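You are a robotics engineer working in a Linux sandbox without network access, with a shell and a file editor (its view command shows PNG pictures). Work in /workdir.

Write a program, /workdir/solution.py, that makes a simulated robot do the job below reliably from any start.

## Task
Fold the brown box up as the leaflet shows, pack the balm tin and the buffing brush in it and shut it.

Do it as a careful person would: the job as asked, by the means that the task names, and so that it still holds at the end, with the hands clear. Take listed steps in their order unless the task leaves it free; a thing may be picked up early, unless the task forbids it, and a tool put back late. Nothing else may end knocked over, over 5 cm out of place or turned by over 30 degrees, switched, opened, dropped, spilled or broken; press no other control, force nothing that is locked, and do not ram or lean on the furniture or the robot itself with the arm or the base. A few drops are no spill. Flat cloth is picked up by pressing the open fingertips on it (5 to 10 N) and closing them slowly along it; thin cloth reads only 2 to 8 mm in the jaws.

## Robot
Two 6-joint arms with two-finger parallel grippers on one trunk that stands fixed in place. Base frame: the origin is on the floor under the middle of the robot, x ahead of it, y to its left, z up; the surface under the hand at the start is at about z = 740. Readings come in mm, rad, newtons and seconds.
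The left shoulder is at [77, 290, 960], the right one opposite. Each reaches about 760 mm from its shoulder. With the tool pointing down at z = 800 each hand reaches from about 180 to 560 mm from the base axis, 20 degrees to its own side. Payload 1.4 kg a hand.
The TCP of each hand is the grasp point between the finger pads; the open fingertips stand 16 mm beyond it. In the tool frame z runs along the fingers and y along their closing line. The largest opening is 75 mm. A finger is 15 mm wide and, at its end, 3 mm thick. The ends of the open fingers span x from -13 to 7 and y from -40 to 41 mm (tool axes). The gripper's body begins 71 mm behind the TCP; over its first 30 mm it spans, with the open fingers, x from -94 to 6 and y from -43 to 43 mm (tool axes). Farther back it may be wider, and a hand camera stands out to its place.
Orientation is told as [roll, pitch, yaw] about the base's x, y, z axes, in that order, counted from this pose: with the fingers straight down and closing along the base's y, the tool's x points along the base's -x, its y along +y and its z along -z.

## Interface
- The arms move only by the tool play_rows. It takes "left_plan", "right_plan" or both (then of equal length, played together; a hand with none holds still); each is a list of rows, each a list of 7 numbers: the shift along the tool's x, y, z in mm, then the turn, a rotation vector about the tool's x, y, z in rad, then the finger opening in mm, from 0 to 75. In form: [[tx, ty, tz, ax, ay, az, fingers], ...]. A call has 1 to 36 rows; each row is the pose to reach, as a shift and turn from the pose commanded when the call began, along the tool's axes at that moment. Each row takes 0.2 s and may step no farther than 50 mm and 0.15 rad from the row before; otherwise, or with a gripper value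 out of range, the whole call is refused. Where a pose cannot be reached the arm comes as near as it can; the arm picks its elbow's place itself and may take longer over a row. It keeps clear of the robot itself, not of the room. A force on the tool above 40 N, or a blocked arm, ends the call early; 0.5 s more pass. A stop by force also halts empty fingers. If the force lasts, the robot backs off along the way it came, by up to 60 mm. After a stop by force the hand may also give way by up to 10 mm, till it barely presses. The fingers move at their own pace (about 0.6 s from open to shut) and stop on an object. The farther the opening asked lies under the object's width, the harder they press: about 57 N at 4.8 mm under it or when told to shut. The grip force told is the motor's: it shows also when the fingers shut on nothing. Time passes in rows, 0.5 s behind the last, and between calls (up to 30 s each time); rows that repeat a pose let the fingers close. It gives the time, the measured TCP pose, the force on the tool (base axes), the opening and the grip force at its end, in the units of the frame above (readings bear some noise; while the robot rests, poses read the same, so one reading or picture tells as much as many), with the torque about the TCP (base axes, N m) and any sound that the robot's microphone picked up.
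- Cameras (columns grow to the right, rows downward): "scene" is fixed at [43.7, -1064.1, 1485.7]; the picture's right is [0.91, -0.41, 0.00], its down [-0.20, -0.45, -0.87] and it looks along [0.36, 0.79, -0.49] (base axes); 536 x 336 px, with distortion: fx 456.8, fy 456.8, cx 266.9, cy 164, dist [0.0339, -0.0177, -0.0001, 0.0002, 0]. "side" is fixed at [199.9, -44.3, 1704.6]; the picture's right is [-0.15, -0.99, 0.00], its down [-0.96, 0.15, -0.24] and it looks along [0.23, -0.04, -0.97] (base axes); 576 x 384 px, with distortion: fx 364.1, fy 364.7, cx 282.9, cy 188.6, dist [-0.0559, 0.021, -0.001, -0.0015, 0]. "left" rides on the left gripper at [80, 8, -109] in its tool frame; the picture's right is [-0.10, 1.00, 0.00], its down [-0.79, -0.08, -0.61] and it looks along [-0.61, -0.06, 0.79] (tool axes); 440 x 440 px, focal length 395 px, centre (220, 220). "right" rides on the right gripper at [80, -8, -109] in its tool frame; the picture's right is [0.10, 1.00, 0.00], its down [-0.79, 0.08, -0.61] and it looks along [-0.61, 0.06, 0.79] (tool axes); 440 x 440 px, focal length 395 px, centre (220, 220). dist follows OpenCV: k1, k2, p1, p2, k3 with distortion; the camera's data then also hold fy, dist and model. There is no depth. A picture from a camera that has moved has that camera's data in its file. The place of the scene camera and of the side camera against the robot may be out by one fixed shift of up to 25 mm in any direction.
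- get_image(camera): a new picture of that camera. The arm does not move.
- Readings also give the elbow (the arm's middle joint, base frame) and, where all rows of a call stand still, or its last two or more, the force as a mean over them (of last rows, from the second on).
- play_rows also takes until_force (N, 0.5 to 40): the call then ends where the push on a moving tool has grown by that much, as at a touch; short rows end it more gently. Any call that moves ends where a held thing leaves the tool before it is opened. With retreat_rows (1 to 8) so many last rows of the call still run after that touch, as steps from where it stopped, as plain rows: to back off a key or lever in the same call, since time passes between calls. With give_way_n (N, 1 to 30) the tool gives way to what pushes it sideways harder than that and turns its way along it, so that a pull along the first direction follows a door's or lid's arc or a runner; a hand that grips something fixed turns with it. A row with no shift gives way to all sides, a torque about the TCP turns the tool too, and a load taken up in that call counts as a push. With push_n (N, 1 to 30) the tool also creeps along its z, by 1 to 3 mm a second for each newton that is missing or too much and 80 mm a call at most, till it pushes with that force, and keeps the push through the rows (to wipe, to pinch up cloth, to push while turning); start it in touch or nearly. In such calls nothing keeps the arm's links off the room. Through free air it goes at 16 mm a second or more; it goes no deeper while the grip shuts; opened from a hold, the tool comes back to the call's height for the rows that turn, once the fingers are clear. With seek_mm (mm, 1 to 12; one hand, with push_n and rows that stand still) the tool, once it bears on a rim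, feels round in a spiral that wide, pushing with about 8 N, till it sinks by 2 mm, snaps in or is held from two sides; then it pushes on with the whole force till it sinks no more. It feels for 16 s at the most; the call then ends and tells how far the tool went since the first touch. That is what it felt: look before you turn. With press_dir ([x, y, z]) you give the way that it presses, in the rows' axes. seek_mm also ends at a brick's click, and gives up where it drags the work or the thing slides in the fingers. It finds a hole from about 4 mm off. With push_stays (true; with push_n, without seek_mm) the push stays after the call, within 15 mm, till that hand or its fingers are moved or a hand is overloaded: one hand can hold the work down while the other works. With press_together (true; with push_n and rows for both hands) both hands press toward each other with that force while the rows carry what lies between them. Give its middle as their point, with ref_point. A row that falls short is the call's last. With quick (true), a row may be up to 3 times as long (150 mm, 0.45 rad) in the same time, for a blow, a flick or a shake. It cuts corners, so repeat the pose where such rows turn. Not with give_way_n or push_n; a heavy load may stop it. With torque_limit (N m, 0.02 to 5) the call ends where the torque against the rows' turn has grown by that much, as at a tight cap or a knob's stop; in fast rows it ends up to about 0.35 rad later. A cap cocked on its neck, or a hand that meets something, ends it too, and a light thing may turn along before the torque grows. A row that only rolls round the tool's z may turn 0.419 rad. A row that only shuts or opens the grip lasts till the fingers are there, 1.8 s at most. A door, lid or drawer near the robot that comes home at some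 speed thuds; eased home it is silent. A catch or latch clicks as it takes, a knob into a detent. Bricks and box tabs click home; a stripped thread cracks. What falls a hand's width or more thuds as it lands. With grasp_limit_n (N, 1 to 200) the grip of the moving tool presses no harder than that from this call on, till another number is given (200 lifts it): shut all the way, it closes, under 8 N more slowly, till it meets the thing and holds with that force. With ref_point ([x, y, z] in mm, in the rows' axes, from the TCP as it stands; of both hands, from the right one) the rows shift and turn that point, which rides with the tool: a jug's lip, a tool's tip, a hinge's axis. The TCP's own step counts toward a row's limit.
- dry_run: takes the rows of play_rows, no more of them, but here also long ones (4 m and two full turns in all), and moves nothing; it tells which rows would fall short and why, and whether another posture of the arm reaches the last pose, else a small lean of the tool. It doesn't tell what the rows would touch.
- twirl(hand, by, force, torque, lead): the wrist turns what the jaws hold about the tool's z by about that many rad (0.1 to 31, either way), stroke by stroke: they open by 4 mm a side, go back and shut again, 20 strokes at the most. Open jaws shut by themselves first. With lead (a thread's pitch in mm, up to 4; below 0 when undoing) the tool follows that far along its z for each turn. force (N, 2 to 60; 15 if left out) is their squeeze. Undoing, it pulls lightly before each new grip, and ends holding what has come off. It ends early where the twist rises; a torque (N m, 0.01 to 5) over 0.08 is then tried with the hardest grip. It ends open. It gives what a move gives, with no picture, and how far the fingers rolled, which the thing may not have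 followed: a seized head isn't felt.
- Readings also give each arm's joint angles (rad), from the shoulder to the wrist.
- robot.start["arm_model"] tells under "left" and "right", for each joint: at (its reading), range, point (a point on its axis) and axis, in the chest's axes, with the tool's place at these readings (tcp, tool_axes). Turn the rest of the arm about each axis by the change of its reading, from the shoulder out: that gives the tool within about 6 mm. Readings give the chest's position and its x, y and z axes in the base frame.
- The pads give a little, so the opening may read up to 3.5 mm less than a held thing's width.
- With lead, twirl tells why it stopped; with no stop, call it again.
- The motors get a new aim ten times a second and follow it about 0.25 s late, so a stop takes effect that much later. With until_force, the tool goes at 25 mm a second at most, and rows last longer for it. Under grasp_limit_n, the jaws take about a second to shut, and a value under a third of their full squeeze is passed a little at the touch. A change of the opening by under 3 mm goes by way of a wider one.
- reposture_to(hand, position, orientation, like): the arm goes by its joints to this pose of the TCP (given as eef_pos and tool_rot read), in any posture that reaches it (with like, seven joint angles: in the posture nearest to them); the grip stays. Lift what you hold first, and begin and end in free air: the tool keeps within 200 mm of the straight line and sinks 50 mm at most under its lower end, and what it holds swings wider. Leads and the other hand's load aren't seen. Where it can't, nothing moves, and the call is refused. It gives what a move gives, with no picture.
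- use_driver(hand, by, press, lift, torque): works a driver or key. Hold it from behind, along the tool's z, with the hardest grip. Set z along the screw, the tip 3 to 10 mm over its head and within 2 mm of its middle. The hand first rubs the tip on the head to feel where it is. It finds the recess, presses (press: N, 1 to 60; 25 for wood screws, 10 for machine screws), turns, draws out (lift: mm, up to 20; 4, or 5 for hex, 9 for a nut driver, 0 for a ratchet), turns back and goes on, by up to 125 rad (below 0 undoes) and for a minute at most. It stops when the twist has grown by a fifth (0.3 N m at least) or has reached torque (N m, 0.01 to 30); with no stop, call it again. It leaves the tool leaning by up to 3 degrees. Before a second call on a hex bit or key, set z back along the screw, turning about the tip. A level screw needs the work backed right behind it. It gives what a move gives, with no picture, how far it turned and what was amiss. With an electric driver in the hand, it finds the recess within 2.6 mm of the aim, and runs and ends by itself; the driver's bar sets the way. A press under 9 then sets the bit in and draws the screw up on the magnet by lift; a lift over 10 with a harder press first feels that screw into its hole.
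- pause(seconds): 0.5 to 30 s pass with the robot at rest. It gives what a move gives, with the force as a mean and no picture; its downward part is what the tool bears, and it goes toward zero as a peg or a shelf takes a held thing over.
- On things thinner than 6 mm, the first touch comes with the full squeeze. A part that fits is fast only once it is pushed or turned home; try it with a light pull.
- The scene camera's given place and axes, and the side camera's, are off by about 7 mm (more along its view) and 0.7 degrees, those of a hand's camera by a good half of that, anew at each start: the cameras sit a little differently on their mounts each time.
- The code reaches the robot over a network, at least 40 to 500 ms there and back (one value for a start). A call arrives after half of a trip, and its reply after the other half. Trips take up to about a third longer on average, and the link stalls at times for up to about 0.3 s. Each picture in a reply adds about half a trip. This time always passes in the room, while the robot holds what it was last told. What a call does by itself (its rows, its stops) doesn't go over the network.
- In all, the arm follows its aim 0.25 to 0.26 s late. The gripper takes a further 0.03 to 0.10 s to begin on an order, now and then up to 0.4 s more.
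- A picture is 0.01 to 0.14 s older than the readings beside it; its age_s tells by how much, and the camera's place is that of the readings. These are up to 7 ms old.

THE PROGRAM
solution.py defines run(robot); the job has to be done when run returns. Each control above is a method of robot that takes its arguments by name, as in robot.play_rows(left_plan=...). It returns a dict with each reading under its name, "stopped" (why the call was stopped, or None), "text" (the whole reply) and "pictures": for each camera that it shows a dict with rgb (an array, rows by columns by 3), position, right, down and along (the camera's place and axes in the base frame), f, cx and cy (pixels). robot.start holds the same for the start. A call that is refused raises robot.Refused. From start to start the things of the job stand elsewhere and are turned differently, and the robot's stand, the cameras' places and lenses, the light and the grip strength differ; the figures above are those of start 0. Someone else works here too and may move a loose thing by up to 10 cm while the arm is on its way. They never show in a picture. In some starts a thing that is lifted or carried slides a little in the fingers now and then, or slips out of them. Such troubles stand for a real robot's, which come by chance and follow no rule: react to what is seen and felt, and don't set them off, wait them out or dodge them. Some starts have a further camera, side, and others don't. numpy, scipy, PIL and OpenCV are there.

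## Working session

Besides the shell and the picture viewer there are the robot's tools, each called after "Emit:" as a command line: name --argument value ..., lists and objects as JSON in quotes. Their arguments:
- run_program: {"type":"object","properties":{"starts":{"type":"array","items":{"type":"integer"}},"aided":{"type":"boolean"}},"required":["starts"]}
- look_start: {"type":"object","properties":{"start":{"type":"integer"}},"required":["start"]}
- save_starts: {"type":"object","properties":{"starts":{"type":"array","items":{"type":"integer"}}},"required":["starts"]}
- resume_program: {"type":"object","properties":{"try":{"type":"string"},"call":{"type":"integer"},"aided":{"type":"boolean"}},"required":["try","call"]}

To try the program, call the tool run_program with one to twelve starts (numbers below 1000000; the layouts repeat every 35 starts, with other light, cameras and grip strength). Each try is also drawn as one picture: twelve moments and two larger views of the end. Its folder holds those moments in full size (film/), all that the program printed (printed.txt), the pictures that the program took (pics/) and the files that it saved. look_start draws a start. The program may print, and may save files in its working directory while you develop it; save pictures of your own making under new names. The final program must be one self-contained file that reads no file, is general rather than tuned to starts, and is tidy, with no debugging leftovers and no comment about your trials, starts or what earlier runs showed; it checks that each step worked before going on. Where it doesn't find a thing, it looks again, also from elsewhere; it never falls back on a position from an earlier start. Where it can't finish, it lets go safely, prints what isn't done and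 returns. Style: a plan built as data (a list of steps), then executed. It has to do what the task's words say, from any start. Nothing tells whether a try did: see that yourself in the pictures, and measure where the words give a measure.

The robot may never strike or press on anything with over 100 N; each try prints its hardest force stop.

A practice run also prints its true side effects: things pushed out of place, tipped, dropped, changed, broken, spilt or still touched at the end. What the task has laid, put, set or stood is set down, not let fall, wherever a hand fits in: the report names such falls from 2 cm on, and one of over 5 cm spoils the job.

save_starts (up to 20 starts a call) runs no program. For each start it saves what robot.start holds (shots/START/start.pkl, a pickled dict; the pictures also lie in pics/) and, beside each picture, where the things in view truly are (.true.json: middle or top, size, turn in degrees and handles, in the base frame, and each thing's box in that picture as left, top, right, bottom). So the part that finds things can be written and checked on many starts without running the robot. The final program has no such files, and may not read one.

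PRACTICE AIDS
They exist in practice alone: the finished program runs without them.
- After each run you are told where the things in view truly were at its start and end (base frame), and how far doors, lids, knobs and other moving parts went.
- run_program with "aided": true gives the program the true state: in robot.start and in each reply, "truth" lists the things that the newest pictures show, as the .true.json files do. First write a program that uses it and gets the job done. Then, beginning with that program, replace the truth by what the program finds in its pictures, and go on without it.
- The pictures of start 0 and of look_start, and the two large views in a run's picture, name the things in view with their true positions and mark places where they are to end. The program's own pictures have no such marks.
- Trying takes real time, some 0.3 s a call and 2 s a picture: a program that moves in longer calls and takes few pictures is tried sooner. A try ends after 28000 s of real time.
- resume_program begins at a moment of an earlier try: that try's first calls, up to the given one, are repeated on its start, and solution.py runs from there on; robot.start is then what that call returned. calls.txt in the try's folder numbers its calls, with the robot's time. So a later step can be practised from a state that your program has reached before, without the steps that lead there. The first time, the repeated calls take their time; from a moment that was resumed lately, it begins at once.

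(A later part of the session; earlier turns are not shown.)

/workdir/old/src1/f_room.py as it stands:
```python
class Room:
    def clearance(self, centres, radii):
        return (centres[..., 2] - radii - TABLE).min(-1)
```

```bash
cd /workdir && cat src/a_math.py src/b_kin.py src/c_box.py
```

```text
import collections
import copy
import functools
import itertools
import re

import cv2
import numpy as np
from scipy import ndimage
from scipy.optimize import least_squares
from scipy.sparse import csr_matrix
from scipy.sparse.csgraph import dijkstra
from scipy.spatial import cKDTree
from scipy.spatial.transform import Rotation

# ---------------------------------------------------------------- geometry


def vec(*values):
    return np.array(values, float)


EX, EY, UP = np.eye(3)
HAND_DOWN = np.diag([-1., 1., -1.])
TABLE = 740.


def unit(v):
    return v / np.linalg.norm(v, axis=-1, keepdims=True)


def norm(v):
    return np.linalg.norm(v, axis=-1)


def cos_sin(degrees):
    return np.cos(np.radians(degrees)), np.sin(np.radians(degrees))


def turn(rotation_vector):
    return Rotation.from_rotvec(rotation_vector).as_matrix()


def turn_vector(matrix):
    return Rotation.from_matrix(matrix).as_rotvec()


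def about(axis, angle):
    """Rotation matrices about a coordinate axis, for any array of angles in rad."""
    i, j = (axis + 1) % 3, (axis + 2) % 3
    matrix = np.zeros(np.shape(angle) + (3, 3))
    matrix[..., axis, axis] = 1
    matrix[..., i, i] = matrix[..., j, j] = np.cos(angle)
    matrix[..., j, i] = np.sin(angle)
    matrix[..., i, j] = -matrix[..., j, i]
    return matrix


def apply(matrix, v):
    return np.einsum('...ij,...j->...i', matrix, v)


def wrap(angle):
    return (angle + np.pi) % (2 * np.pi) - np.pi


def tool_axes(pointing, closing):
    z = unit(pointing)
    y = unit(closing - z * (z @ closing))
    return np.c_[np.cross(y, z), y, z]


def to_segment(points, a, b):
    """Distance of points [..., n, 3] from the segments a-b [..., 3]."""
    d = (b - a)[..., None, :]
    w = points - a[..., None, :]
    t = np.clip((w * d).sum(-1) / (d * d).sum(-1), 0, 1)
    return norm(w - t[..., None] * d)


def grid(*axes):
    return np.stack(np.meshgrid(*axes, indexing='ij'), -1)


def on_places(places, points):
    """Points [..., 3] of a thing, for each of its places [n, (x, y, yaw)] on the table: [n, ..., 3]."""
    places = places.reshape((-1,) + (1,) * (points.ndim - 1) + (3,))
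    return apply(about(2, places[..., 2]), points) + places * vec(1, 1, 0) + TABLE * UP


class Trouble(Exception):
    """A step that did not go as planned."""


# ---------------------------------------------------------------- the arms' shape

SIDE = {'left': 1., 'right': -1.}
Q_LOW = vec(-2.583, -1.535, 0.45, -1.535, 0.035, -2.059)
Q_HIGH = vec(3.019, 2.059, 3.054, 1.535, 3.106, 2.059)
FLANGE_TO_TOOL = np.array([[0, 0, 1.], [0, 1, 0], [-1, 0, 0]])
WRIST_TO_TCP = vec(166.3, 0, -44)
UPPER_ARM, FOREARM, WRIST = vec(0, 0, 264), vec(245, 0, 60), vec(74, 0, 0)
TIP = vec(1, 0, 16)                              # between the fingers' ends, in tool axes
STIFFNESS = vec(300, 330, 220, 28, 17, 10)       # N m / rad, as the motors read it
FLEX = vec(0, .5, 1, 5, 5, 0) / 1000             # rad / N m, which the motors don't read
SLAB_FRONT, SLAB_TOP = 170., 886.                # the plate that the arms stand on
ARM_BALLS = 10                                   # how many of an arm's balls lie before the hand's


def shoulder(hand):
    return vec(60, 300 * SIDE[hand], 960)


def chain(hand, q):
    """TCP, tool axes, and a point on each joint with its axis, for joint angles [..., 6]."""
    s = SIDE[hand]
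    r1 = about(2, -s * q[..., 0])
    r2 = r1 @ about(1, q[..., 1])
    r3 = r2 @ about(1, q[..., 2] - np.pi / 2)
    r4 = r3 @ about(1, q[..., 3])
    r5 = r4 @ about(2, s * (q[..., 4] - np.pi / 2))
    r6 = r5 @ about(0, -s * q[..., 5])
    p2 = shoulder(hand) + 20 * r1[..., 0]
    p3 = p2 + r2 @ UPPER_ARM
    p4 = p3 + r3 @ FOREARM
    p5 = p4 + r4 @ WRIST
    points = np.stack([shoulder(hand) + 0 * p2, p2, p3, p4, p5, p5], -2)
    axes = np.stack([-s * r1[..., 2], r1[..., 1], r1[..., 1], r1[..., 1], s * r4[..., 2], -s * r5[..., 0]], -2)
    return p5 + r6 @ WRIST_TO_TCP, r6 @ FLANGE_TO_TOOL, points, axes


def elbow_angles(out, up):
    """Joints 2 and 3 that bring joint 4 so far out and up; NaN beyond the reach."""
    l1, l2 = norm(UPPER_ARM), norm(FOREARM)
    c = (out ** 2 + up ** 2 - l1 ** 2 - l2 ** 2) / (2 * l1 * l2)
    bend = np.arccos(np.where(np.abs(c) <= 1, c, np.nan))
    return (np.arctan2(out, up) - np.arctan2(l2 * np.sin(bend), l1 + l2 * c),
            bend + np.arctan2(FOREARM[2], FOREARM[0]))


def solve(hand, tcp, axes):
    """Joint angles for TCP poses [..., 3], [..., 3, 3]."""
    s = SIDE[hand]
    flange = axes @ FLANGE_TO_TOOL.T
    w = tcp - flange @ WRIST_TO_TCP - shoulder(hand)
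    heading = np.arctan2(w[..., 1], w[..., 0])
    m = about(2, -heading) @ flange
    swing = np.arcsin(np.clip(m[..., 1, 0], -1, 1))
    dip = np.arctan2(-m[..., 2, 0], m[..., 0, 0])
    roll = np.arctan2(-m[..., 1, 2], m[..., 1, 1])
    q2, q3 = elbow_angles(np.hypot(w[..., 0], w[..., 1]) - 20 - WRIST[0] * np.cos(dip),
                          w[..., 2] + WRIST[0] * np.sin(dip))
    return np.stack([-s * heading, q2, q3, dip - q2 - q3 + np.pi / 2, np.pi / 2 + s * swing, -s * roll], -1)


def solve_tip(hand, tip, axes):
    return solve(hand, tip - axes @ TIP, axes)


def joint_room(q):
    """The least distance of any joint from its ends, in rad."""
    return np.nan_to_num(np.minimum(q - Q_LOW, Q_HIGH - q).min(-1), nan=-9.)


def raised(q, up, out):
    """The posture with the wrist carried up and out, and its own joints unchanged."""
    p = about(1, q[1]) @ (UPPER_ARM + about(1, q[2] - np.pi / 2) @ FOREARM)
    return np.r_[q[0], elbow_angles(p[0] + out, p[2] + up), q[3:]]


def gravity_torque(hand, q):
    tcp, axes, points, joint_axes = chain(hand, q)
    links = [(1.5, points[1:3].mean(0)), (1., points[2:4].mean(0)), (.45, points[3:5].mean(0)),
             (.4, points[4]), (.8, tcp + axes @ vec(-35, 0, -95))]
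    torque = np.zeros(6)
    for last, (mass, centre) in enumerate(links, 2):
        torque[:last] += (joint_axes * np.cross(centre - points, -9.81e-3 * mass * UP)).sum(1)[:last]
    return torque


@functools.lru_cache(maxsize=None)
def tool_balls(hand, gap):
    """Balls (x, y, z, radius) in tool axes that fill the hand; the fingers' ends come last."""
    y = 8 * SIDE[hand]
    rods = [((-44, 0, -170), (-44, 0, -95), 30, 4), ((85, y, -116), (85, y, -116), 22, 1),
            ((20, y, -118), (50, y, -118), 8, 2)]
    for x0, x1, out, z, radius, count in ((-88, -6, 30 - gap / 2, -72, 17, 4), (-92, -6, 14, -56, 14, 4),
                                          (-52, -3, 8, -32, 9, 4), (-22, 0, 3, -10, 6, 3), (1, 1, 1, 11, 4, 1)):
        for s in (-1, 1):
            rods.append(((x0, s * (gap / 2 + out), z), (x1, s * (gap / 2 + out), z), radius, count))
    return np.vstack([np.c_[np.linspace(a, b, count), np.full(count, radius)] for a, b, radius, count in rods])


def arm_balls(hand, q, gap=75.):
    """Centres [..., n, 3] and radii of balls that fill forearm, wrist and hand, and the joints' points."""
    tcp, axes, points, joint_axes = chain(hand, q)
    elbow, j4, j5 = (points[..., k, :] for k in (2, 3, 4))
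    motor = SIDE[hand] * joint_axes[..., 4, :]
    arm = [elbow + (j4 - elbow) * t for t in np.linspace(.1, 1, 6)]
    arm += [(j4 + j5) / 2, j5, j5 + 50 * motor, j5 + 75 * motor]
    tool = tool_balls(hand, gap)
    centres = np.concatenate([np.stack(arm, -2), tcp[..., None, :] + tool[:, :3] @ np.swapaxes(axes, -1, -2)], -2)
    return centres, np.r_[[35] * 8, 38, 38, tool[:, 3]], points


def body_room(centres, radii, points):
    """Clearance in mm between an arm's hand and the robot's own plate, base and upper arm."""
    slab = np.hypot(np.maximum(centres[..., 0] - SLAB_FRONT, 0), np.maximum(centres[..., 2] - SLAB_TOP, 0)) - radii
    base, hand, size = points[..., 0, :], centres[..., 6:, :], radii[6:]
    return np.minimum.reduce([slab.min(-1),
                              (to_segment(hand, base - 160 * UP, base) - size).min(-1) - 76,
                              (to_segment(hand, points[..., 1, :], points[..., 2, :]) - size).min(-1) - 56])


def mutual_room(a, a_radii, b, b_radii):
    """Clearance in mm between two sets of balls."""
    squared = (a * a).sum(-1)[..., None] + (b * b).sum(-1)[..., None, :] - 2 * a @ np.swapaxes(b, -1, -2)
    return (np.sqrt(np.maximum(squared, 0)) - a_radii[:, None] - b_radii).min((-1, -2))


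# A calibration holds: joint offsets (mrad), the camera's shift (mm) and turn (mrad) on the hand,
# the joints' sag under gravity (mrad / N m), and the shift (mm) and turn (mrad) of the arm's foot.
CAL_MEAN = np.r_[[0] * 12, 0, .5, 1, 5, 5, 0, [0] * 6]
CAL_SPREAD = np.r_[[25] * 6, [4] * 3, [6] * 3, .1, .7, 2, 4, 4, .1, [1.5] * 3, [4] * 3]


def true_pose(hand, cal, q):
    """Where the TCP truly is when the motors read q."""
    tcp, axes = chain(hand, q + (cal[:6] + cal[12:18] * gravity_torque(hand, q)) / 1000)[:2]
    lean = turn(cal[21:24] / 1000)
    return shoulder(hand) + lean @ (tcp - shoulder(hand)) + cal[18:21], lean @ axes


def camera_mount(hand, cal):
    s = SIDE[hand]
    axes = tool_axes(vec(-.6091, -.0596 * s, .7908), vec(-.787, -.0771 * s, -.612))
    return vec(80, 8 * s, -109.5) + cal[6:9], turn(cal[9:12] / 1000) @ axes


# ---------------------------------------------------------------- the box

CARD = 3.


class Panel:
    """A panel of the flat blank. In the box's axes x runs across and y towards the lid."""

    def __init__(self, parent, hinge, outward, outline):
        self.parent = parent
        self.hinge = vec(*hinge, CARD / 2)
        self.outward = vec(*outward, 0)
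        self.along = np.cross(self.outward, UP)
        self.outline = np.c_[outline, np.full(len(outline), CARD / 2)]
        x, y = self.outline[:, :2].T
        if x @ np.roll(y, -1) < y @ np.roll(x, -1):
            self.outline = self.outline[::-1]
        self.length = ((self.outline - self.hinge) @ self.outward).max()

    def turned(self, angle):
        c, s = cos_sin(angle)
        out = self.outward
        return np.outer(self.along, self.along) + np.outer(c * out + s * UP, out) + np.outer(c * UP - s * out, UP)


def symmetric(*half):
    return list(half) + [(-x, y) for x, y in half[::-1]]


def blank_panels():
    panels = {
        'base': Panel(None, (0, 0), (0, 1), symmetric((91.5, -71.5), (91.5, 71.5))),
        'front wall': Panel('base', (0, -71.5), (0, -1), symmetric((92.5, -71.5), (93.3, -114.5))),
        'wall top': Panel('front wall', (0, -114.5), (0, -1), symmetric((88.6, -114.5), (88.8, -121.3))),
        'inner wall': Panel('wall top', (0, -121.3), (0, -1), symmetric((88.8, -121.3), (86.1, -162.8))),
        'back wall': Panel('base', (0, 71.5), (0, 1), symmetric((91.8, 71.5), (91.9, 114.6))),
        'lid': Panel('back wall', (0, 114.6), (0, 1), symmetric((87, 114.6), (87, 247.5))),
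        'flap': Panel('lid', (0, 247.5), (0, 1), symmetric((83.3, 247.5), (70.9, 284.1)))}
    for name, s in (('right', 1), ('left', -1)):
        def mirrored(*outline):
            return [(s * x, y) for x, y in outline]
        side = name + ' side'
        panels[side] = Panel('base', (91.5 * s, 0), (s, 0), mirrored((91.5, -68), (135, -68), (135, 68), (91.5, 68)))
        panels[name + ' front ear'] = Panel(side, (114 * s, -68), (0, -1), mirrored(
            (94.8, -68), (94.8, -124.5), (122.8, -124.5), (133, -103.9), (132.8, -68)))
        panels[name + ' back ear'] = Panel(side, (114 * s, 68), (0, 1), mirrored(
            (94.8, 68), (94.8, 119.5), (123.1, 119.5), (133.1, 99), (132.9, 68)))
        panels[name + ' wing'] = Panel('lid', (87 * s, 194), (s, 0), mirrored(
            (87, 120.1), (99.7, 125.5), (111.1, 138.6), (122.6, 159.7), (122.6, 229), (87, 242.5)))
        panels[name + ' tab'] = Panel('inner wall', (50 * s, -162.8), (0, -1), mirrored(
            (33, -162.8), (34, -165.8), (66, -165.8), (67, -162.8)))
    return panels


PANELS = blank_panels()


def inside(outline, points, slack=0.):
    """Which points lie within a convex outline that runs anticlockwise."""
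    a = outline[:, :2]
    d = unit(np.roll(a, -1, 0) - a)
    w = points[..., None, :2] - a
    return (d[:, 0] * w[..., 1] - d[:, 1] * w[..., 0] > -slack).all(-1)


def panel_points(panel, spacing):
    """Points spread over a panel and along its rim."""
    low, high = panel.outline.min(0), panel.outline.max(0)
    spread = grid(np.arange(low[0], high[0], spacing), np.arange(low[1], high[1], spacing), [CARD / 2]).reshape(-1, 3)
    rim = [np.linspace(a, b, int(norm(b - a) / spacing) + 1, endpoint=False)
           for a, b in zip(panel.outline, np.roll(panel.outline, -1, 0))]
    return np.vstack(rim + [spread[inside(panel.outline, spread, -spacing / 3)]])


PANEL_POINTS = {name: panel_points(panel, 12.) for name, panel in PANELS.items()}


def creases(name, angle):
    """The inner wall bends at both edges of the wall's top."""
    return {'wall top': angle / 2, name: angle / 2} if name == 'inner wall' else {name: angle}


def hangs_on(name, parents):
    return name is not None and (name in parents or hangs_on(PANELS[name].parent, parents))


class Placed:
    """Something that stands on the table at a place (x, y, yaw)."""

    place = None

    @property
    def origin(self):
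        return vec(*self.place[:2], TABLE)

    @property
    def axes(self):
        return about(2, self.place[2])

    def to_world(self, points):
        return points @ self.axes.T + self.origin

    def to_own(self, points):
        return (points - self.origin) @ self.axes

    def at(self, place):
        moved = copy.copy(self)
        moved.place = np.array(place, float)
        return moved


class Box(Placed):
    """The box's place and the angle of each crease in degrees."""

    def __init__(self, place, angles=None):
        self.place = np.array(place, float)
        self.angles = {name: 0. for name in PANELS}
        self.angles.update(angles or {})

    def bent(self, angles):
        return Box(self.place, {**self.angles, **angles})

    def bend(self, name):
        return sum(self.angles[crease] for crease in creases(name, 0))

    def folds(self):
        """For each panel the rotation and shift that take it from the flat blank to where it is now."""
        folds = {None: (np.eye(3), np.zeros(3))}
        for name, panel in PANELS.items():
            rotation, shift = folds[panel.parent]
            own = panel.turned(self.angles[name])
            folds[name] = rotation @ own, shift + rotation @ (panel.hinge - own @ panel.hinge)
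        return folds

    def point(self, name, flat):
        rotation, shift = self.folds()[name]
        return np.asarray(flat, float) @ rotation.T + shift

    def cloud(self, without=()):
        """Points all over the card in the box's axes, less the named panels and what hangs on them."""
        folds = self.folds()
        return np.vstack([points @ folds[name][0].T + folds[name][1]
                          for name, points in PANEL_POINTS.items() if not hangs_on(name, without)])


class Item(Placed):
    """A thing to pack: a block, or a disc if it is as wide as long."""

    def __init__(self, name, size):
        self.name, self.size = name, vec(*size)
        self.round = size[0] == size[1]
        self.packed = False

    def outline(self, count=24):
        c, s = cos_sin(np.arange(count) * 360 / count)
        power = 1 if self.round else .25
        return np.c_[np.sign(c) * abs(c) ** power, np.sign(s) * abs(s) ** power, 0 * c] * self.size / 2

    def cloud(self):
        rim = self.outline()
        return np.vstack([rim * shrink + height * self.size[2] * UP
                          for shrink, height in ((1, 0), (1, .5), (1, 1), (.5, 1))])
```

```bash
cd /workdir && cat src/d_arm.py src/e_moves.py src/f_room.py
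```

```text
# ---------------------------------------------------------------- moving the arms


class Way:
    """A waypoint of the fingers' ends: place, tool axes, opening, and the force they are to exert at an offset."""

    def __init__(self, tip, axes, gap, force=0 * UP, offset=0 * UP):
        self.tip, self.axes, self.gap, self.force, self.offset = tip, axes, gap, force, offset

    def moved(self, shift=0 * UP, gap=None, force=0 * UP):
        return Way(self.tip + shift, self.axes, self.gap if gap is None else gap, force, self.offset)

    def back(self, distance, gap=None):
        return self.moved(-distance * self.axes[:, 2], gap)

    def on(self, thing):
        """From a thing's axes into the world's."""
        axes = thing.axes
        return Way(thing.to_world(self.tip), axes @ self.axes, self.gap, axes @ self.force, axes @ self.offset)

    def seen_from(self, thing):
        return Way(thing.to_own(self.tip), thing.axes.T @ self.axes, self.gap)

    def balls(self, hand):
        balls = tool_balls(hand, self.gap)
        return self.tip + (balls[:, :3] - TIP) @ self.axes.T, balls[:, 3]


def subdivided(start, rows, step):
    """Rows of (TCP, axes, opening), with more put in so that none is longer than step mm."""
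    tcp, axes = start
    fine = []
    for goal, goal_axes, gap in rows:
        spin = turn_vector(goal_axes @ axes.T)
        count = int(max(norm(goal - tcp) / step, norm(spin) / .14)) + 1
        fine += [(tcp + (goal - tcp) * t, turn(spin * t) @ axes, gap) for t in np.arange(1, count + 1) / count]
        tcp, axes = goal, goal_axes
    return fine


class Arm:
    def __init__(self, link, name):
        self.link, self.name = link, name
        self.cal = CAL_MEAN.copy()
        self.aim = self.reading()
        self.aim_gap = min(self.gap, 75.)

    def read(self, what):
        return np.array(self.link.reply[f'{self.name}_{what}'], float)

    def reading(self):
        return self.read('eef_pos'), Rotation.from_euler('xyz', self.read('tool_rot')).as_matrix() @ HAND_DOWN

    @property
    def gap(self):
        return float(self.read('finger_gap'))

    @property
    def force(self):
        return self.read('contact_force')

    @property
    def q(self):
        return solve(self.name, *self.reading())

    def now(self):
        tcp, axes = true_pose(self.name, self.cal, self.q)
        return Way(tcp + axes @ TIP, axes, self.aim_gap)

    def posture(self, way):
        """The joint angles to ask for, so that the fingers truly get to the waypoint and exert its force."""
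        goal = way.tip - way.axes @ TIP
        tcp, axes = goal, way.axes
        for _ in range(3):
            q = solve(self.name, tcp, axes)
            if joint_room(q) < -.08:
                raise Trouble(f'a place is out of the {self.name} arm\'s reach')
            true_tcp, true_axes = true_pose(self.name, self.cal, q)
            tcp, axes = tcp + goal - true_tcp, way.axes @ true_axes.T @ axes
        _, _, points, joint_axes = chain(self.name, q)
        torque = (joint_axes * np.cross(way.tip + way.offset - points, way.force)).sum(1) / 1000
        return np.clip(q + torque * (1 / STIFFNESS + FLEX), Q_LOW + .002, Q_HIGH - .002)

    def play(self, rows, carrying=False, **options):
        """Runs rows of (TCP, axes, opening). Card that slips from between the fingers ends them only when carrying."""
        slips = 0
        while rows:
            rows = subdivided(self.aim, rows, 46.)
            part = rows[:36]
            tcp, axes = self.aim
            plan = [[*(axes.T @ (p - tcp)), *turn_vector(axes.T @ r), gap] for p, r, gap in part]
            reply = self.link.call('play_rows', **{self.name + '_plan': np.array(plan, float).tolist()}, **options)
            self.aim, self.aim_gap = part[-1][:2], part[-1][2]
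            slipped = re.search(r'row (\d+).*held thing left', reply['stopped'] or '')
            if reply['stopped'] or 'short by' in reply['text']:
                self.aim, self.aim_gap = self.reading(), min(self.gap, 75.)
                slips += 1
                if carrying or not slipped or slips > 15:
                    raise Trouble(f'the {self.name} arm stopped: {reply["stopped"] or "out of reach"}')
            rows = rows[int(slipped[1]) - 1 if slipped else 36:]

    def follow(self, ways, step=30., **options):
        """Goes straight from waypoint to waypoint, by at most step mm a row."""
        rows = [(*chain(self.name, self.posture(way))[:2], way.gap) for way in ways]
        self.play(subdivided(self.aim, rows, step), **options)

    def swing(self, postures, gap, **options):
        """Goes from posture to posture by the joints."""
        rows = []
        for a, b in zip(postures, postures[1:]):
            for count in range(1, 200):
                tcp, axes = chain(self.name, np.linspace(a, b, count + 1))[:2]
                spin = turn_vector(axes[1:] @ np.swapaxes(axes[:-1], 1, 2))
                if norm(np.diff(tcp, axis=0)).max() < 42 and norm(spin).max() < .135:
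                    break
            rows += [(p, r, gap) for p, r in zip(tcp[1:], axes[1:])]
        self.play(rows, **options)

    def grip(self, gap, rows=3, **options):
        self.play([(*self.aim, gap)] * rows, **options)

    def settle(self):
        """In free air: counts further moves from where the hand has got to."""
        self.aim = self.reading()

    def downward(self, force):
        """The options of a call that keeps pressing down."""
        return dict(push_n=force, press_dir=(self.aim[1].T @ -UP).tolist())

    def land(self, way, force):
        """Sets the fingers down from just above, and presses."""
        self.follow([way.moved(14 * UP), way.moved(5 * UP)], step=10)
        self.settle()
        self.follow([way.moved(UP), way.moved(force=-UP * 7), way.moved(force=-UP * force / 2)])
        self.grip(way.gap, 8, **self.downward(force))

    def rise(self, height, gap=None, **options):
        """Takes the hand straight up from whatever it bears on."""
        self.settle()
        way = self.now()
        self.follow([way.moved(12 * UP, gap), way.moved(height * UP, gap)], step=12, **options)
        self.settle()


class Link:
    """The robot, its latest reply, and the number of clicks heard."""

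    def __init__(self, robot):
        self.robot, self.reply = robot, robot.start
        self.clicks = 0

    def call(self, control, **arguments):
        try:
            self.reply = getattr(self.robot, control)(**arguments)
        except self.robot.Refused as refusal:
            raise Trouble(f'{control} was refused: {refusal}') from None
        self.clicks += sum(line.count('click') for line in self.reply['text'].splitlines() if 'heard' in line)
        return self.reply

    def wait(self, seconds):
        self.call('pause', seconds=seconds)

    def picture(self, camera):
        return self.robot.get_image(camera=camera)['pictures'][camera]


# ---------------------------------------------------------------- how the fingers meet the card

PITCHES = (0, 12, -12, 25, -25, 38, -38)
FLIPS = (1, -1)
LOWEST_GRIP = 33.       # degrees: a flatter hand would meet the table


def rest_after(angle):
    """Where a crease springs back to, once it has been held at this angle for some seconds."""
    return .63 * angle - 5


def lowest_corner(axes, gap):
    """Height of the lowest corner of the fingers' ends above their middle."""
    return -5.2 * abs(axes[2, 0]) - (gap / 2 + 3) * abs(axes[2, 1])


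def leaning(degrees, azimuth):
    """The rotation that leans an upright hand so far."""
    return turn(about(2, np.radians(azimuth)) @ EY * np.radians(degrees))


def across_box(pitch, flip, tilt=0.):
    """Fingers that close along the box's y, pitched along the creases and tilted to point towards the lid."""
    return about(0, np.radians(tilt)) @ about(1, np.radians(pitch)) @ tool_axes(-UP, flip * EY)


class Pinch:
    """One finger stands on the card beside the crease; the other squeezes the panel's edge and rolls it up."""

    def __init__(self, name, pitch, flip, along):
        panel = PANELS[name]
        extra = 3.4 if name == 'inner wall' else 0.
        self.out, self.length = panel.outward, panel.length + extra
        self.hinge = panel.hinge - extra * self.out + along * panel.along
        self.level = turn(self.out * np.radians(pitch)) @ tool_axes(-UP, flip * self.out)
        self.roll_axis = panel.along
        self.top = 60. if extra else 45.

    def way(self, anchor, gap, roll, opening):
        """The inner finger stands so far inside the crease, and the closing line rises by roll."""
        spin = turn(self.roll_axis * np.radians(roll))
        half = spin @ self.out * gap / 2
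        foot = self.hinge - anchor * self.out + UP * (CARD / 2 - lowest_corner(self.level, 0))
        return Way(foot + half + 3 * UP * max(0., cos_sin(roll)[1]), spin @ self.level, opening, offset=-half)

    def start(self, angle):
        """Open, with the outer finger just beyond the panel's edge."""
        way = self.way(75 - self.length * cos_sin(angle)[0] - 5, 75, -2.6, 75)
        way.offset = 0 * UP
        return way

    def rolled(self, anchor, angle, begun_at=0.):
        c, s = cos_sin(angle)
        out, up = self.length * c + 1.5 * s + anchor, self.length * s - 1.5 * c - 1.5
        depth = max(0., self.length * cos_sin(begun_at)[1] - 2)
        gap = np.sqrt(max(out ** 2 + up ** 2 - depth ** 2, 1.))
        return self.way(anchor, gap, np.degrees(np.arctan2(up, out) - np.arctan2(depth, gap)), 0)


class Grip:
    """The fingers take a panel by its free edge."""

    DEPTH = 14.

    def __init__(self, name, pitch, flip, along=0.):
        panel = PANELS[name]
        self.name, self.hinge_axis, self.edge = name, panel.along, panel.outward
        self.spot = panel.hinge + (panel.length - self.DEPTH) * panel.outward + along * panel.along
        self.level = about(2, np.radians(pitch)) @ tool_axes(-panel.outward, flip * UP)

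    def way(self, box, angle=None, gap=0., off=0.):
        """On the panel, or so far off its edge, with the panel as it is or at the angle."""
        box = box if angle is None else box.bent(creases(self.name, angle))
        rotation, shift = box.folds()[self.name]
        return Way(rotation @ (self.spot + off * self.edge) + shift, rotation @ self.level, gap)

    def lowest(self, box):
        return max(LOWEST_GRIP, box.bend(self.name))

    def open_ways(self, box):
        """Before the edge and astride the panel; on a low one, steeper than the card."""
        way = self.way(box, gap=26.)
        spin = turn(self.hinge_axis * np.radians(self.lowest(box) - box.bend(self.name)))
        way.axes = spin @ way.axes
        way.tip[2] = max(way.tip[2], 2.5 - lowest_corner(way.axes, way.gap))
        outward = spin @ box.folds()[self.name][0] @ self.edge
        return [way.moved(38 * outward), way.moved(24 * outward), way]


class EarGrip(Grip):
    """The fingers come down on an ear's upper edge."""

    def __init__(self, name, pitch, flip):
        super().__init__(name, 0, flip)
        panel = PANELS[name]
        self.edge = PANELS[panel.parent].outward
        self.spot = panel.hinge + 32 * panel.outward + 4 * self.edge
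        self.level = about(2, np.radians(pitch)) @ tool_axes(-self.edge, flip * UP)

    def lowest(self, box):
        return box.bend(self.name)


def pressing_ways(spots, height, tilts=(0, 25, 42)):
    """Shut fingers that stand on the spots, leaning and rolled every way; each with its lean in degrees."""
    for tilt in tilts:
        for azimuth, roll in itertools.product(range(0, 360, 45) if tilt else [0], range(0, 360, 90)):
            axes = leaning(tilt, azimuth) @ about(2, np.radians(roll)) @ HAND_DOWN
            for x, y in spots:
                yield Way(vec(x, y, height - lowest_corner(axes, 0)), axes, 0.), tilt


def roll_over_ways(box, pitch, flip, along):
    """One finger scoops the front up and drives the inner wall over; then both squeeze the double wall."""
    top, inner = box.angles['wall top'], box.angles['inner wall']
    ways = []
    for front, first, second, reach, tilt, gap, forward, down in (
            (0, top, inner, 56, 45, 0, 0, 0), (0, top, inner, 34, 45, 0, 0, 0), (10, 11, 20, 30, 45, 0, 0, 0),
            (25, 15, 25, 26, 40, 0, 0, 0), (45, 16, 26, 22, 30, 0, 1, 0), (65, 17, 27, 17, 20, 0, 2, 0),
            (86, 17, 27, 15, 10, 30, 2, 0), (86, 30, 33, 14, 5, 30, 1, 7), (85, 50, 38, 14, 5, 30, 0, 11),
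            (85, 70, 42, 14, 5, 28, -1, 12), (86, 90, 45, 14, 5, 26, -1, 12), (87, 90, 50, 22, 0, 30, 0, 4),
            (88, 90, 58, 30, 0, 30, 0, 2)):
        touch = box.bent({'front wall': front, 'wall top': first, 'inner wall': second}).point(
            'inner wall', (along, PANELS['inner wall'].hinge[1] - reach, 0))
        axes = across_box(pitch, flip, tilt)
        tip = touch - (gap / 2 + 2) * flip * axes[:, 1] - UP * lowest_corner(axes, 0)
        if front == 0:
            tip[2] = 2.5 - lowest_corner(axes, 0)
        ways.append(Way(tip, axes, gap, vec(0, forward, -down)))
    return ways + [Way(vec(along, y, z), across_box(pitch, flip), gap) for y, z, gap in (
        (-64, 18, 22), (-66, 19, 17), (-67, 20, 13), (-68, 20, 10), (-68, 18, 9))]


def push_on(box, name, along, reach, axes, force, off=3.):
    """Shut fingers against the outside of a panel, so far from its crease."""
    outside = -box.folds()[name][0][:, 2]
    touch = box.point(name, (along, PANELS[name].hinge[1] + reach, 0))
    return Way(touch + off * outside, axes, 0., -force * outside)


def flap_pressing_ways(box, pitch, flip, tilt):
    """A finger lays the flap over onto the lid."""
    axes, now = across_box(pitch, flip, -tilt), box.angles['flap']
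    return [push_on(box.bent({'flap': angle}), 'flap', 0, reach, axes, force, off) for angle, reach, force, off in (
        (now, 26, 0, 14), (now, 26, 3, 3), (max(now, 105), 25, 5, 3), (120, 24, 7, 3), (135, 23, 7, 3),
        (150, 22, 7, 3), (165, 20, 7, 3), (176, 18, 17, 3))]


def shutting_ways(box, pitch, flip, along, tilt):
    """A finger lifts the lid, stands the back wall up, and then lays the lid over."""
    axes = across_box(pitch, flip, -tilt)
    back, lid = box.angles['back wall'], box.angles['lid']
    ways = [push_on(box, 'lid', along, reach, axes, 0, 14) for reach in (158, 112)]
    for way in ways:
        way.tip[2] = max(ways[1].tip[2], 4 - lowest_corner(axes, 0))
    for back_to, lid_to, reach, force in (
            (45, 15, 112, 1), (58, 25, 92, 1), (68, 30, 68, 2), (76, 32, 50, 3), (91, 34, 46, 5), (91, 48, 52, 5),
            (91, 60, 62, 4), (91, 70, 72, 3), (91, 77, 80, 3), (91, 84, 86, 3), (91, 90, 90, 4)):
        bent = box.bent({'back wall': max(back_to, back), 'lid': max(lid_to, lid)})
        ways.append(push_on(bent, 'lid', along, reach, axes, force))
    return ways


# ---------------------------------------------------------------- the room

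CELL = 10.
CELLS = grid(np.arange(0, 1100, CELL), np.arange(-1000, 900, CELL))
LOW_THINGS, TALL_THINGS = 45., 330.


def distance_map(mask):
    """Distance in mm from the marked cells; below zero within them."""
    if not mask.any():
        return np.full(mask.shape, 1000.)
    return np.where(mask, .5 - ndimage.distance_transform_edt(mask), ndimage.distance_transform_edt(~mask) - .5) * CELL


def look_up(table, points):
    index = np.moveaxis((points[..., :2] - CELLS[0, 0]) / CELL, -1, 0)
    return ndimage.map_coordinates(table, index, order=1, mode='nearest')


class Room:
    """Where the table's top is, and what stands on it."""

    def __init__(self, top, low, tall):
        self.top, self.low, self.tall = top, low, tall
        self.from_top, self.from_low, self.from_tall = map(distance_map, (top, low, tall))

    def with_items(self, items):
        low = self.low.copy()
        for item in items:
            own = item.to_own(np.dstack([CELLS, 0 * CELLS[..., 0]]))
            low |= inside(item.outline(), own, CELL / 2)
        return Room(self.top, low, self.tall)

    def on_top(self, points):
        """How far within the table's edges."""
        return -look_up(self.from_top, points)

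    def clearance(self, centres, radii):
        height = centres[..., 2] - TABLE
        rooms = [np.hypot(np.maximum(look_up(distances, centres), 0), np.maximum(height - top, 0))
                 for distances, top in ((self.from_low, LOW_THINGS), (self.from_tall, TALL_THINGS))]
        return (np.minimum(*rooms) - radii).min(-1)

    def fit(self, box, places):
        """By how many mm the box at these places keeps on the table and off other things."""
        cloud = box.cloud()
        cloud = cloud[np.argsort(-cloud[:, 2])]
        cloud = cloud[np.unique(np.round(cloud[:, :2] / 24), axis=0, return_index=True)[1]]
        fit = self.on_top(on_places(places, grid([-65, 65], [-45, 45, 95], [0.]))).min((1, 2, 3))
        near = fit > -40
        points = on_places(places[near], cloud)
        front = np.where(cloud[:, 2] > 15, SLAB_FRONT + 12, 115.)
        fit[near] = np.minimum.reduce([fit[near], look_up(self.from_low, points).min(-1) - 24,
                                       look_up(self.from_tall, points).min(-1) - 34, (points[..., 0] - front).min(-1)])
        return fit
```

```bash
cd /workdir && cat src/g_plan.py src/i_job.py
```

```text
# ---------------------------------------------------------------- choosing hands, postures and the box's place

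ENOUGH, AMPLE = .2, .9      # scores: 0 is at some limit, 1 is well clear of all


def other_hand(hand):
    return 'left' if hand == 'right' else 'right'


class Move:
    """One way for a hand to do its part: key waypoints, the points that need table under them, and details."""

    def __init__(self, how, keys, cost=0., feet=((0, 0),), limit=1.):
        self.how, self.keys, self.cost, self.limit = how, keys, cost, limit
        self.feet = np.array([vec(*foot[:2], 0) for foot in feet])


def clear_moves(hand, moves, cloud, margin=2.):
    """The moves whose hand keeps off the table and off the points, the fingers' ends aside."""
    tree = cKDTree(np.vstack([cloud[cloud[:, 2] > 2 * CARD], -999 * UP]))
    kept = []
    for move in moves:
        centres, radii = (np.array(part) for part in zip(*(key.balls(hand) for key in move.keys)))
        if ((centres[..., 2] - radii)[:, :-2].min() > margin
                and (tree.query(centres, distance_upper_bound=60)[0] - radii).min() > margin):
            kept.append(move)
    return kept


class Moves:
    """A hand's moves for one purpose, rated together for many places of the thing they belong to."""

    def __init__(self, hand, moves):
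        self.hand, self.moves = hand, moves
        self.tips = np.array([[key.tip for key in move.keys] for move in moves])
        self.axes = np.array([[key.axes for key in move.keys] for move in moves])
        self.feet = np.array([move.feet for move in moves])
        self.costs, self.limits = np.array([(move.cost, move.limit) for move in moves]).T
        self.gap = max(key.gap for key in moves[0].keys)

    def balls(self):
        balls = tool_balls(self.hand, self.gap)
        return self.tips[:, :, None] + (balls[:, :3] - TIP) @ np.swapaxes(self.axes, -1, -2), balls[:, 3]

    def rate(self, room, places):
        """Scores [place, move] and postures [place, move, key, 6]."""
        q = solve_tip(self.hand, on_places(places, self.tips), about(2, places[:, 2, None, None]) @ self.axes)
        scores = np.minimum.reduce([(joint_room(q).min(-1) - .01) / .24,
                                    room.on_top(on_places(places, self.feet)).min(-1) / 25,
                                    np.broadcast_to(self.limits, q.shape[:2])])
        reached = scores > 0
        if reached.any():
            centres, radii, points = arm_balls(self.hand, q[reached], self.gap)
            wrist = (centres[..., :ARM_BALLS, 2] - radii[:ARM_BALLS]).min(-1) - TABLE - 20
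            clearance = np.minimum.reduce([body_room(centres, radii, points) + 6, wrist,
                                           room.clearance(centres, radii) - 2])
            scores[reached] = np.minimum(scores[reached], clearance.min(-1) / 25)
        return scores, q


class Choice:
    def __init__(self, score, value, hand=None, move=None, aids=()):
        self.score, self.value, self.hand, self.move, self.aids = score, value, hand, move, aids


class Team:
    """The moves of the working hand and, for each duty of the other, its moves and the keys during which it lasts."""

    def __init__(self, hand, moves, duties=()):
        self.usable = bool(moves) and all(aids for aids, _ in duties)
        if not self.usable:
            return
        self.work = Moves(hand, moves)
        self.duties = []
        centres, radii = self.work.balls()
        for aids, during in duties:
            aid = Moves(other_hand(hand), aids)
            aid_centres, aid_radii = aid.balls()
            apart = [mutual_room(aid_centres[:, 0], aid_radii, own.reshape(-1, 3), np.tile(radii, len(own)))
                     for own in centres[:, during]]
            self.duties.append((aid, during, self.apart_score(np.array(apart))))

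    @staticmethod
    def apart_score(clearance):
        return np.minimum((clearance - 4) / 24, 1)

    def choices(self, room, places, tries):
        """The best choice for each place."""
        scores, q = self.work.rate(room, places)
        best = [Choice(-1., -1.)] * len(places)
        hopeful = np.flatnonzero(scores.max(1) > 0)
        if not len(hopeful):
            return best
        rated = [aid.rate(room, places[hopeful]) for aid, _, _ in self.duties]
        for row, place in enumerate(hopeful):
            pairs = [np.minimum(apart, aid_scores[row]) for (_, _, apart), (aid_scores, _) in zip(self.duties, rated)]
            values = np.minimum.reduce([scores[place]] + [pair.max(1) for pair in pairs]) - self.work.costs
            for move in np.argsort(-values)[:tries]:
                if values[move] <= max(best[place].value, -.3):
                    break
                score, cost, aids = scores[place, move], self.work.costs[move], []
                for (aid, during, _), pair, (_, aid_q) in zip(self.duties, pairs, rated):
                    few = np.argsort(aid.costs - pair[move])[:3 * tries]
                    own = arm_balls(self.work.hand, q[place, move, during], self.work.gap)
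                    others = arm_balls(aid.hand, aid_q[row, few, :1], aid.gap)
                    apart = np.nan_to_num(mutual_room(*own[:2], *others[:2]).min(1), nan=-99)
                    both = np.minimum(pair[move, few], self.apart_score(apart))
                    pick = np.argmax(both - aid.costs[few])
                    score, cost = min(score, both[pick]), cost + aid.costs[few[pick]]
                    aids.append(aid.moves[few[pick]])
                if score > 0 and score - cost > best[place].value:
                    best[place] = Choice(score, score - cost, self.work.hand, self.work.moves[move], aids)
        return best


def best_choices(teams, room, places, tries=2):
    options = [[Choice(-1., -1.)] * len(places)] + [team.choices(room, places, tries) for team in teams if team.usable]
    return [max(choices, key=lambda choice: choice.value) for choices in zip(*options)]


class Routes:
    """The cheapest ways to slide the box, grip by grip, from where it is to all places of a lattice."""

    STRIDE, TURNS, REGRIP = 25., 36, 500.

    def __init__(self, room, box, handles):
        self.room, self.box = room, box
        x, y, yaw = box.place
        xs, ys = x + self.STRIDE * np.arange(-20, 21), y + self.STRIDE * np.arange(-36, 37)
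        xs, ys = xs[(xs > min(200, x - 1)) & (xs < max(700, x + 1))], ys[abs(ys) < max(500, abs(y) + 1)]
        lattice = grid(xs, ys, yaw + 2 * np.pi * np.arange(self.TURNS) / self.TURNS)
        places = lattice.reshape(-1, 3)
        fit = np.concatenate([room.fit(box, part) for part in np.array_split(places, 20)])
        start = np.argmin(norm(places - box.place))
        self.least_fit = min(fit[start] - 3, 0)
        free = fit >= self.least_fit
        self.places, self.fit = places[free], fit[free]
        index = np.where(free, np.cumsum(free) - 1, -1)
        self.start, count = index[start], len(self.places)
        index = index.reshape(lattice.shape[:3])
        pairs = [(index[1:], index[:-1]), (index[:, 1:], index[:, :-1]), (index, np.roll(index, 1, 2))]
        a, b = (np.concatenate([pair[k].ravel() for pair in pairs]) for k in (0, 1))
        a, b = a[(a >= 0) & (b >= 0)], b[(a >= 0) & (b >= 0)]
        length = self.STRIDE * (1 + np.maximum(15 - self.fit[b], 0) / 8)
        self.layers, edges = [None], [(a[:0], a[:0], length[:0])]
        for hand, move, can_take in handles:
            scores = Moves(hand, [move]).rate(room, self.places)[0][:, 0]
            layer = count * len(self.layers)
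            self.layers.append((hand, move))
            both = (scores[a] > ENOUGH) & (scores[b] > ENOUGH)
            edges.append((layer + a[both], layer + b[both], (length * (2 - scores[b]))[both]))
            spots = np.flatnonzero(scores > .5)
            spots = np.r_[spots[spots != self.start], [self.start] * int(can_take)].astype(int)
            edges.append((spots, layer + spots, np.full(len(spots), self.REGRIP * (.5 + move.cost))))
        tails, heads, weights = (np.concatenate(part) for part in zip(*edges))
        graph = csr_matrix((weights, (tails, heads)), (count * len(self.layers),) * 2)
        costs, self.previous = dijkstra(graph, False, self.start, return_predecessors=True)
        self.costs = costs[:count]

    def first_leg(self, goal):
        """The hand, the move and the places of the first grip on the way to the goal."""
        nodes = [goal]
        while nodes[0] != self.start:
            nodes.insert(0, self.previous[nodes[0]])
        layers, spots = np.divmod(nodes[1:], len(self.places))
        hand, move = self.layers[layers[0]]
        places = self.places[spots[:np.argmax(layers == 0)]]
        places[:, 2] = self.box.place[2] + np.unwrap(places[:, 2] - self.box.place[2])
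        return hand, move, self.straightened(Moves(hand, [move]), places)

    def straightened(self, moves, places):
        for last in range(len(places) - 1, 0, -1):
            line = np.linspace(places[0], places[last], 2 * last + 1)
            if last == 1 or (self.room.fit(self.box, line).min() >= min(self.room.fit(self.box, places).min(), 10)
                             and moves.rate(self.room, line)[0].min() > 2 * ENOUGH):
                return np.vstack([line[:-1], self.straightened(moves, places[last:])])
        return places


# ---------------------------------------------------------------- the robot at work

HOLD_FORCE = 24.


class Job:
    def __init__(self, robot):
        self.link = Link(robot)
        self.arms = {name: Arm(self.link, name) for name in SIDE}
        self.items = {'brush': Item('brush', (104, 36, 29)), 'tin': Item('tin', (53, 53, 25))}
        self.bench = self.box = None
        self.parked, self.busy = set(), set()
        self.dice = np.random.default_rng(0)

    def other(self, arm):
        return self.arms[other_hand(arm.name)]

    def room(self, without=None):
        return self.bench.with_items([item for item in self.items.values()
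                                      if item.place is not None and not item.packed and item is not without])

    def cloud(self, box=None, without=()):
        """Points on the card and on what is packed, in the box's axes."""
        return np.vstack([(box or self.box).cloud(without)] + [
            self.box.to_own(item.to_world(item.cloud())) + CARD * UP for item in self.items.values() if item.packed])

    # ------------------------------------------------------------ through free air

    def travel(self, arm, way, load=None, **options):
        """Takes a hand to a waypoint, over whatever lies between. A load is given as points in tool axes."""
        start, goal = arm.q, arm.posture(way)
        gap = round(max(way.gap, arm.gap))
        room, other = self.room(), self.other(arm)
        card = cKDTree(self.box.to_world(self.cloud()) if self.box else [0 * UP])
        rival = arm_balls(other.name, other.q, round(other.gap))[:2]

        def clearances(q):
            centres, radii, points = arm_balls(arm.name, q, gap)
            body, tips = body_room(centres, radii, points), centres[:, -1]
            if load is not None:
                tcp, axes = chain(arm.name, q)[:2]
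                centres = np.concatenate([centres, tcp[:, None] + load @ np.swapaxes(axes, 1, 2)], 1)
                radii = np.r_[radii, np.full(len(load), 3.)]
            things = np.minimum(np.minimum(card.query(centres)[0] - 2, centres[..., 2] - TABLE) - radii,
                                room.clearance(centres, radii)[:, None]).min(1)
            return np.c_[things, body, mutual_room(centres, radii, *rival)], tips

        ends, end_tips = clearances(np.array([start, goal]))
        lifts = sorted(itertools.product((0, 30, 60, 100, 150, 210), (0, 50, 100, -50, -100)),
                       key=lambda lift: lift[0] + 1.5 * abs(lift[1]))
        for up, out in lifts if ends[1, 2] > 0 else ():
            high = [raised(start, up, out), raised(goal, up, out)]
            for vias in (high[:1], high[1:], high) if up or out else ([],):
                postures = [start, *vias, goal]
                if vias and joint_room(np.array(vias)).min() < 0:
                    continue
                found, tips = clearances(np.vstack([np.linspace(a, b, int(np.abs(b - a).max() / .05) + 2)
                                                    for a, b in zip(postures, postures[1:])]))
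                away = norm(tips[:, None] - end_tips)[..., None]
                if (found >= np.minimum((ends - 3 + away * vec(.2, 0, .06)).min(1), vec(22, 0, 14))).all():
                    self.parked.discard(arm.name)
                    arm.swing(postures, way.gap, **options)
                    arm.settle()
                    return
        if other.name in self.busy | self.parked:
            raise Trouble(f'there is no free way for the {arm.name} hand')
        self.park(other, keep=arm)
        self.travel(arm, way, load, **options)

    def park(self, arm, keep=None):
        if arm.name not in self.parked:
            busy = set(self.busy)
            self.busy |= {keep.name} if keep else set()
            try:
                self.travel(arm, Way(vec(265, 470 * SIDE[arm.name], 950), HAND_DOWN, 75.))
            finally:
                self.busy = busy
            self.parked.add(arm.name)

    def free_hands(self):
        """Lets go of everything and lifts both hands clear."""
        for arm in self.arms.values():
            try:
                if arm.now().tip[2] < TABLE + 120:
                    arm.grip(min(75., arm.gap + 25), grasp_limit_n=200)
                    arm.rise(70)
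            except Trouble as trouble:
                print(f'While letting go, {trouble}.')
        self.busy.clear()

    # ------------------------------------------------------------ at the box

    def follow(self, arm, ways, step=30., **options):
        arm.follow([way.on(self.box) for way in ways], step, **options)

    def approach(self, arm, way):
        """Goes to a waypoint just before the box, and sees from there that the box is where it was."""
        self.travel(arm, way.on(self.box))
        self.glance(arm)

    def hold_down(self, arm, way):
        self.busy.add(other_hand(arm.name))
        self.travel(arm, way.moved(50 * UP).on(self.box))
        self.busy.add(arm.name)
        arm.land(way.on(self.box), HOLD_FORCE)

    def close_in(self, arm, grip):
        """From before a panel's edge, grips it."""
        _, near, astride = grip.open_ways(self.box)
        self.follow(arm, [near], step=8)
        arm.settle()
        self.follow(arm, [astride], step=6)
        arm.grip(0)
        if not .9 < arm.gap < 5:
            raise Trouble(f'the fingers missed the {grip.name}')

    def bend(self, arm, grip, angle):
        now = grip.lowest(self.box)
        self.follow(arm, [grip.way(self.box, a) for a in np.linspace(now, angle, int(abs(angle - now) / 6) + 2)])
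        self.box = self.box.bent(creases(grip.name, angle))

    def let_go(self, arm, grip):
        arm.grip(30)
        self.follow(arm, [grip.way(self.box, gap=30., off=40)], step=12)
        arm.settle()

    def set_box(self, box):
        """The box has moved, and what is packed with it."""
        for item in self.items.values():
            if item.packed:
                spot = box.to_world(self.box.to_own(item.origin))
                item.place = vec(*spot[:2], item.place[2] + box.place[2] - self.box.place[2])
        self.box = box

    # ------------------------------------------------------------ bringing the box within reach

    def handles(self, room):
        """The grips by which the box can be slid, and whether each can be taken where the box is."""
        for name, hand in itertools.product(('right side', 'left side'), SIDE):
            if self.box.bend(name) < LIFTED:
                continue
            upright = self.box if self.box.bend(name) > 70 else self.box.bent({name: 90})
            grips = [Grip(name, pitch, flip) for pitch in (0, 22, -22, 42, -42) for flip in FLIPS]
            moves = [Move(grip, grip.open_ways(upright)[::2], abs(grip.level[:, 2] @ grip.hinge_axis) * .3)
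                     for grip in grips]
            for move in clear_moves(hand, moves, self.cloud(without=[name])):
                taking = Moves(hand, [Move(None, move.how.open_ways(self.box) + move.keys)])
                yield hand, move, taking.rate(room, self.box.place[None])[0].max() > ENOUGH

    def destination(self, routes, room, chains):
        """Of the places that the box can be slid to, a near one that suits a next step, and those after it."""
        spots = np.flatnonzero(np.isfinite(routes.costs) & (routes.fit > min(8, routes.fit.max() - 10)))
        spots = self.dice.permutation(spots[spots != routes.start])[:2400]
        spots = spots[np.argsort(routes.costs[spots])]
        steps = [step for chain in chains for step in chain]
        teams = {step: step.teams(self) for step in steps}
        merits = np.full(len(spots), -np.inf)
        for first in (chain[0] for chain in chains):
            for part in np.array_split(np.arange(len(spots)), len(spots) // 150 + 1):
                choices = best_choices(teams[first], room, routes.places[spots[part]])
                merits[part] = [choice.value if choice.score > 1.5 * ENOUGH else -np.inf for choice in choices]
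                if (merits > .75).sum() > 60:
                    break
            if np.isfinite(merits).any():
                break
        else:
            raise Trouble(f'there is no place on the table from which to {steps[0].title}')
        merits -= routes.costs[spots] / 4000
        few = np.argsort(-merits)[:80]
        for step in steps:
            if step is not first:
                merits[few] += [.4 * max(choice.value, 0)
                                for choice in best_choices(teams[step], room, routes.places[spots[few]])]
        return spots[few[np.argmax(merits[few])]]

    def slide(self, chains):
        """Slides the box, with one grip, towards a place that suits the steps."""
        room = self.room()
        routes = Routes(room, self.box, self.handles(room))
        hand, move, places = routes.first_leg(self.destination(routes, room, chains))
        arm, grip = self.arms[hand], move.how
        self.park(self.other(arm))
        self.approach(arm, grip.open_ways(self.box)[0])
        self.close_in(arm, grip)
        if self.box.bend(grip.name) <= 70:
            self.bend(arm, grip, 90)
        way = grip.way(self.box).moved(1.5 * UP)
        places[0] = self.box.place
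        arm.follow([way.on(self.box.at(place)) for place in places], step=16, carrying=True)
        self.set_box(self.box.at(places[-1]))
        self.let_go(arm, grip)

    # ------------------------------------------------------------ working through the plan

    def complete(self, chains):
        """Does the chains of steps, each in its own order, and looks after every step."""
        tries = collections.Counter()
        while True:
            pending = [steps for steps in ([step for step in chain if not step.done(self)] for chain in chains)
                       if steps]
            if not pending:
                return
            options = [(best_choices(chain[0].teams(self), self.room(), self.box.place[None], 8)[0], chain[0])
                       for chain in pending]
            choice, step = max(options, key=lambda option: option[0].value)
            here = choice.score > ENOUGH and (choice.value > step.picky or tries['slide'] > 1)
            tries[step if here else 'slide'] += 1
            if tries[step] > 5 or tries['slide'] > 8:
                raise Trouble(f'it did not manage to {step.title}')
            try:
                if here:
                    tries['slide'] = 0
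                    arm = self.arms[choice.hand]
                    self.park(self.other(arm))
                    step.run(self, arm, choice.move.how, *(aid.how for aid in choice.aids))
                    self.busy.clear()
                else:
                    self.slide(pending)
            except Trouble as trouble:
                print(f'While about to {step.title}: {trouble}.')
                self.free_hands()
            self.look(step.watched if here else ())
```

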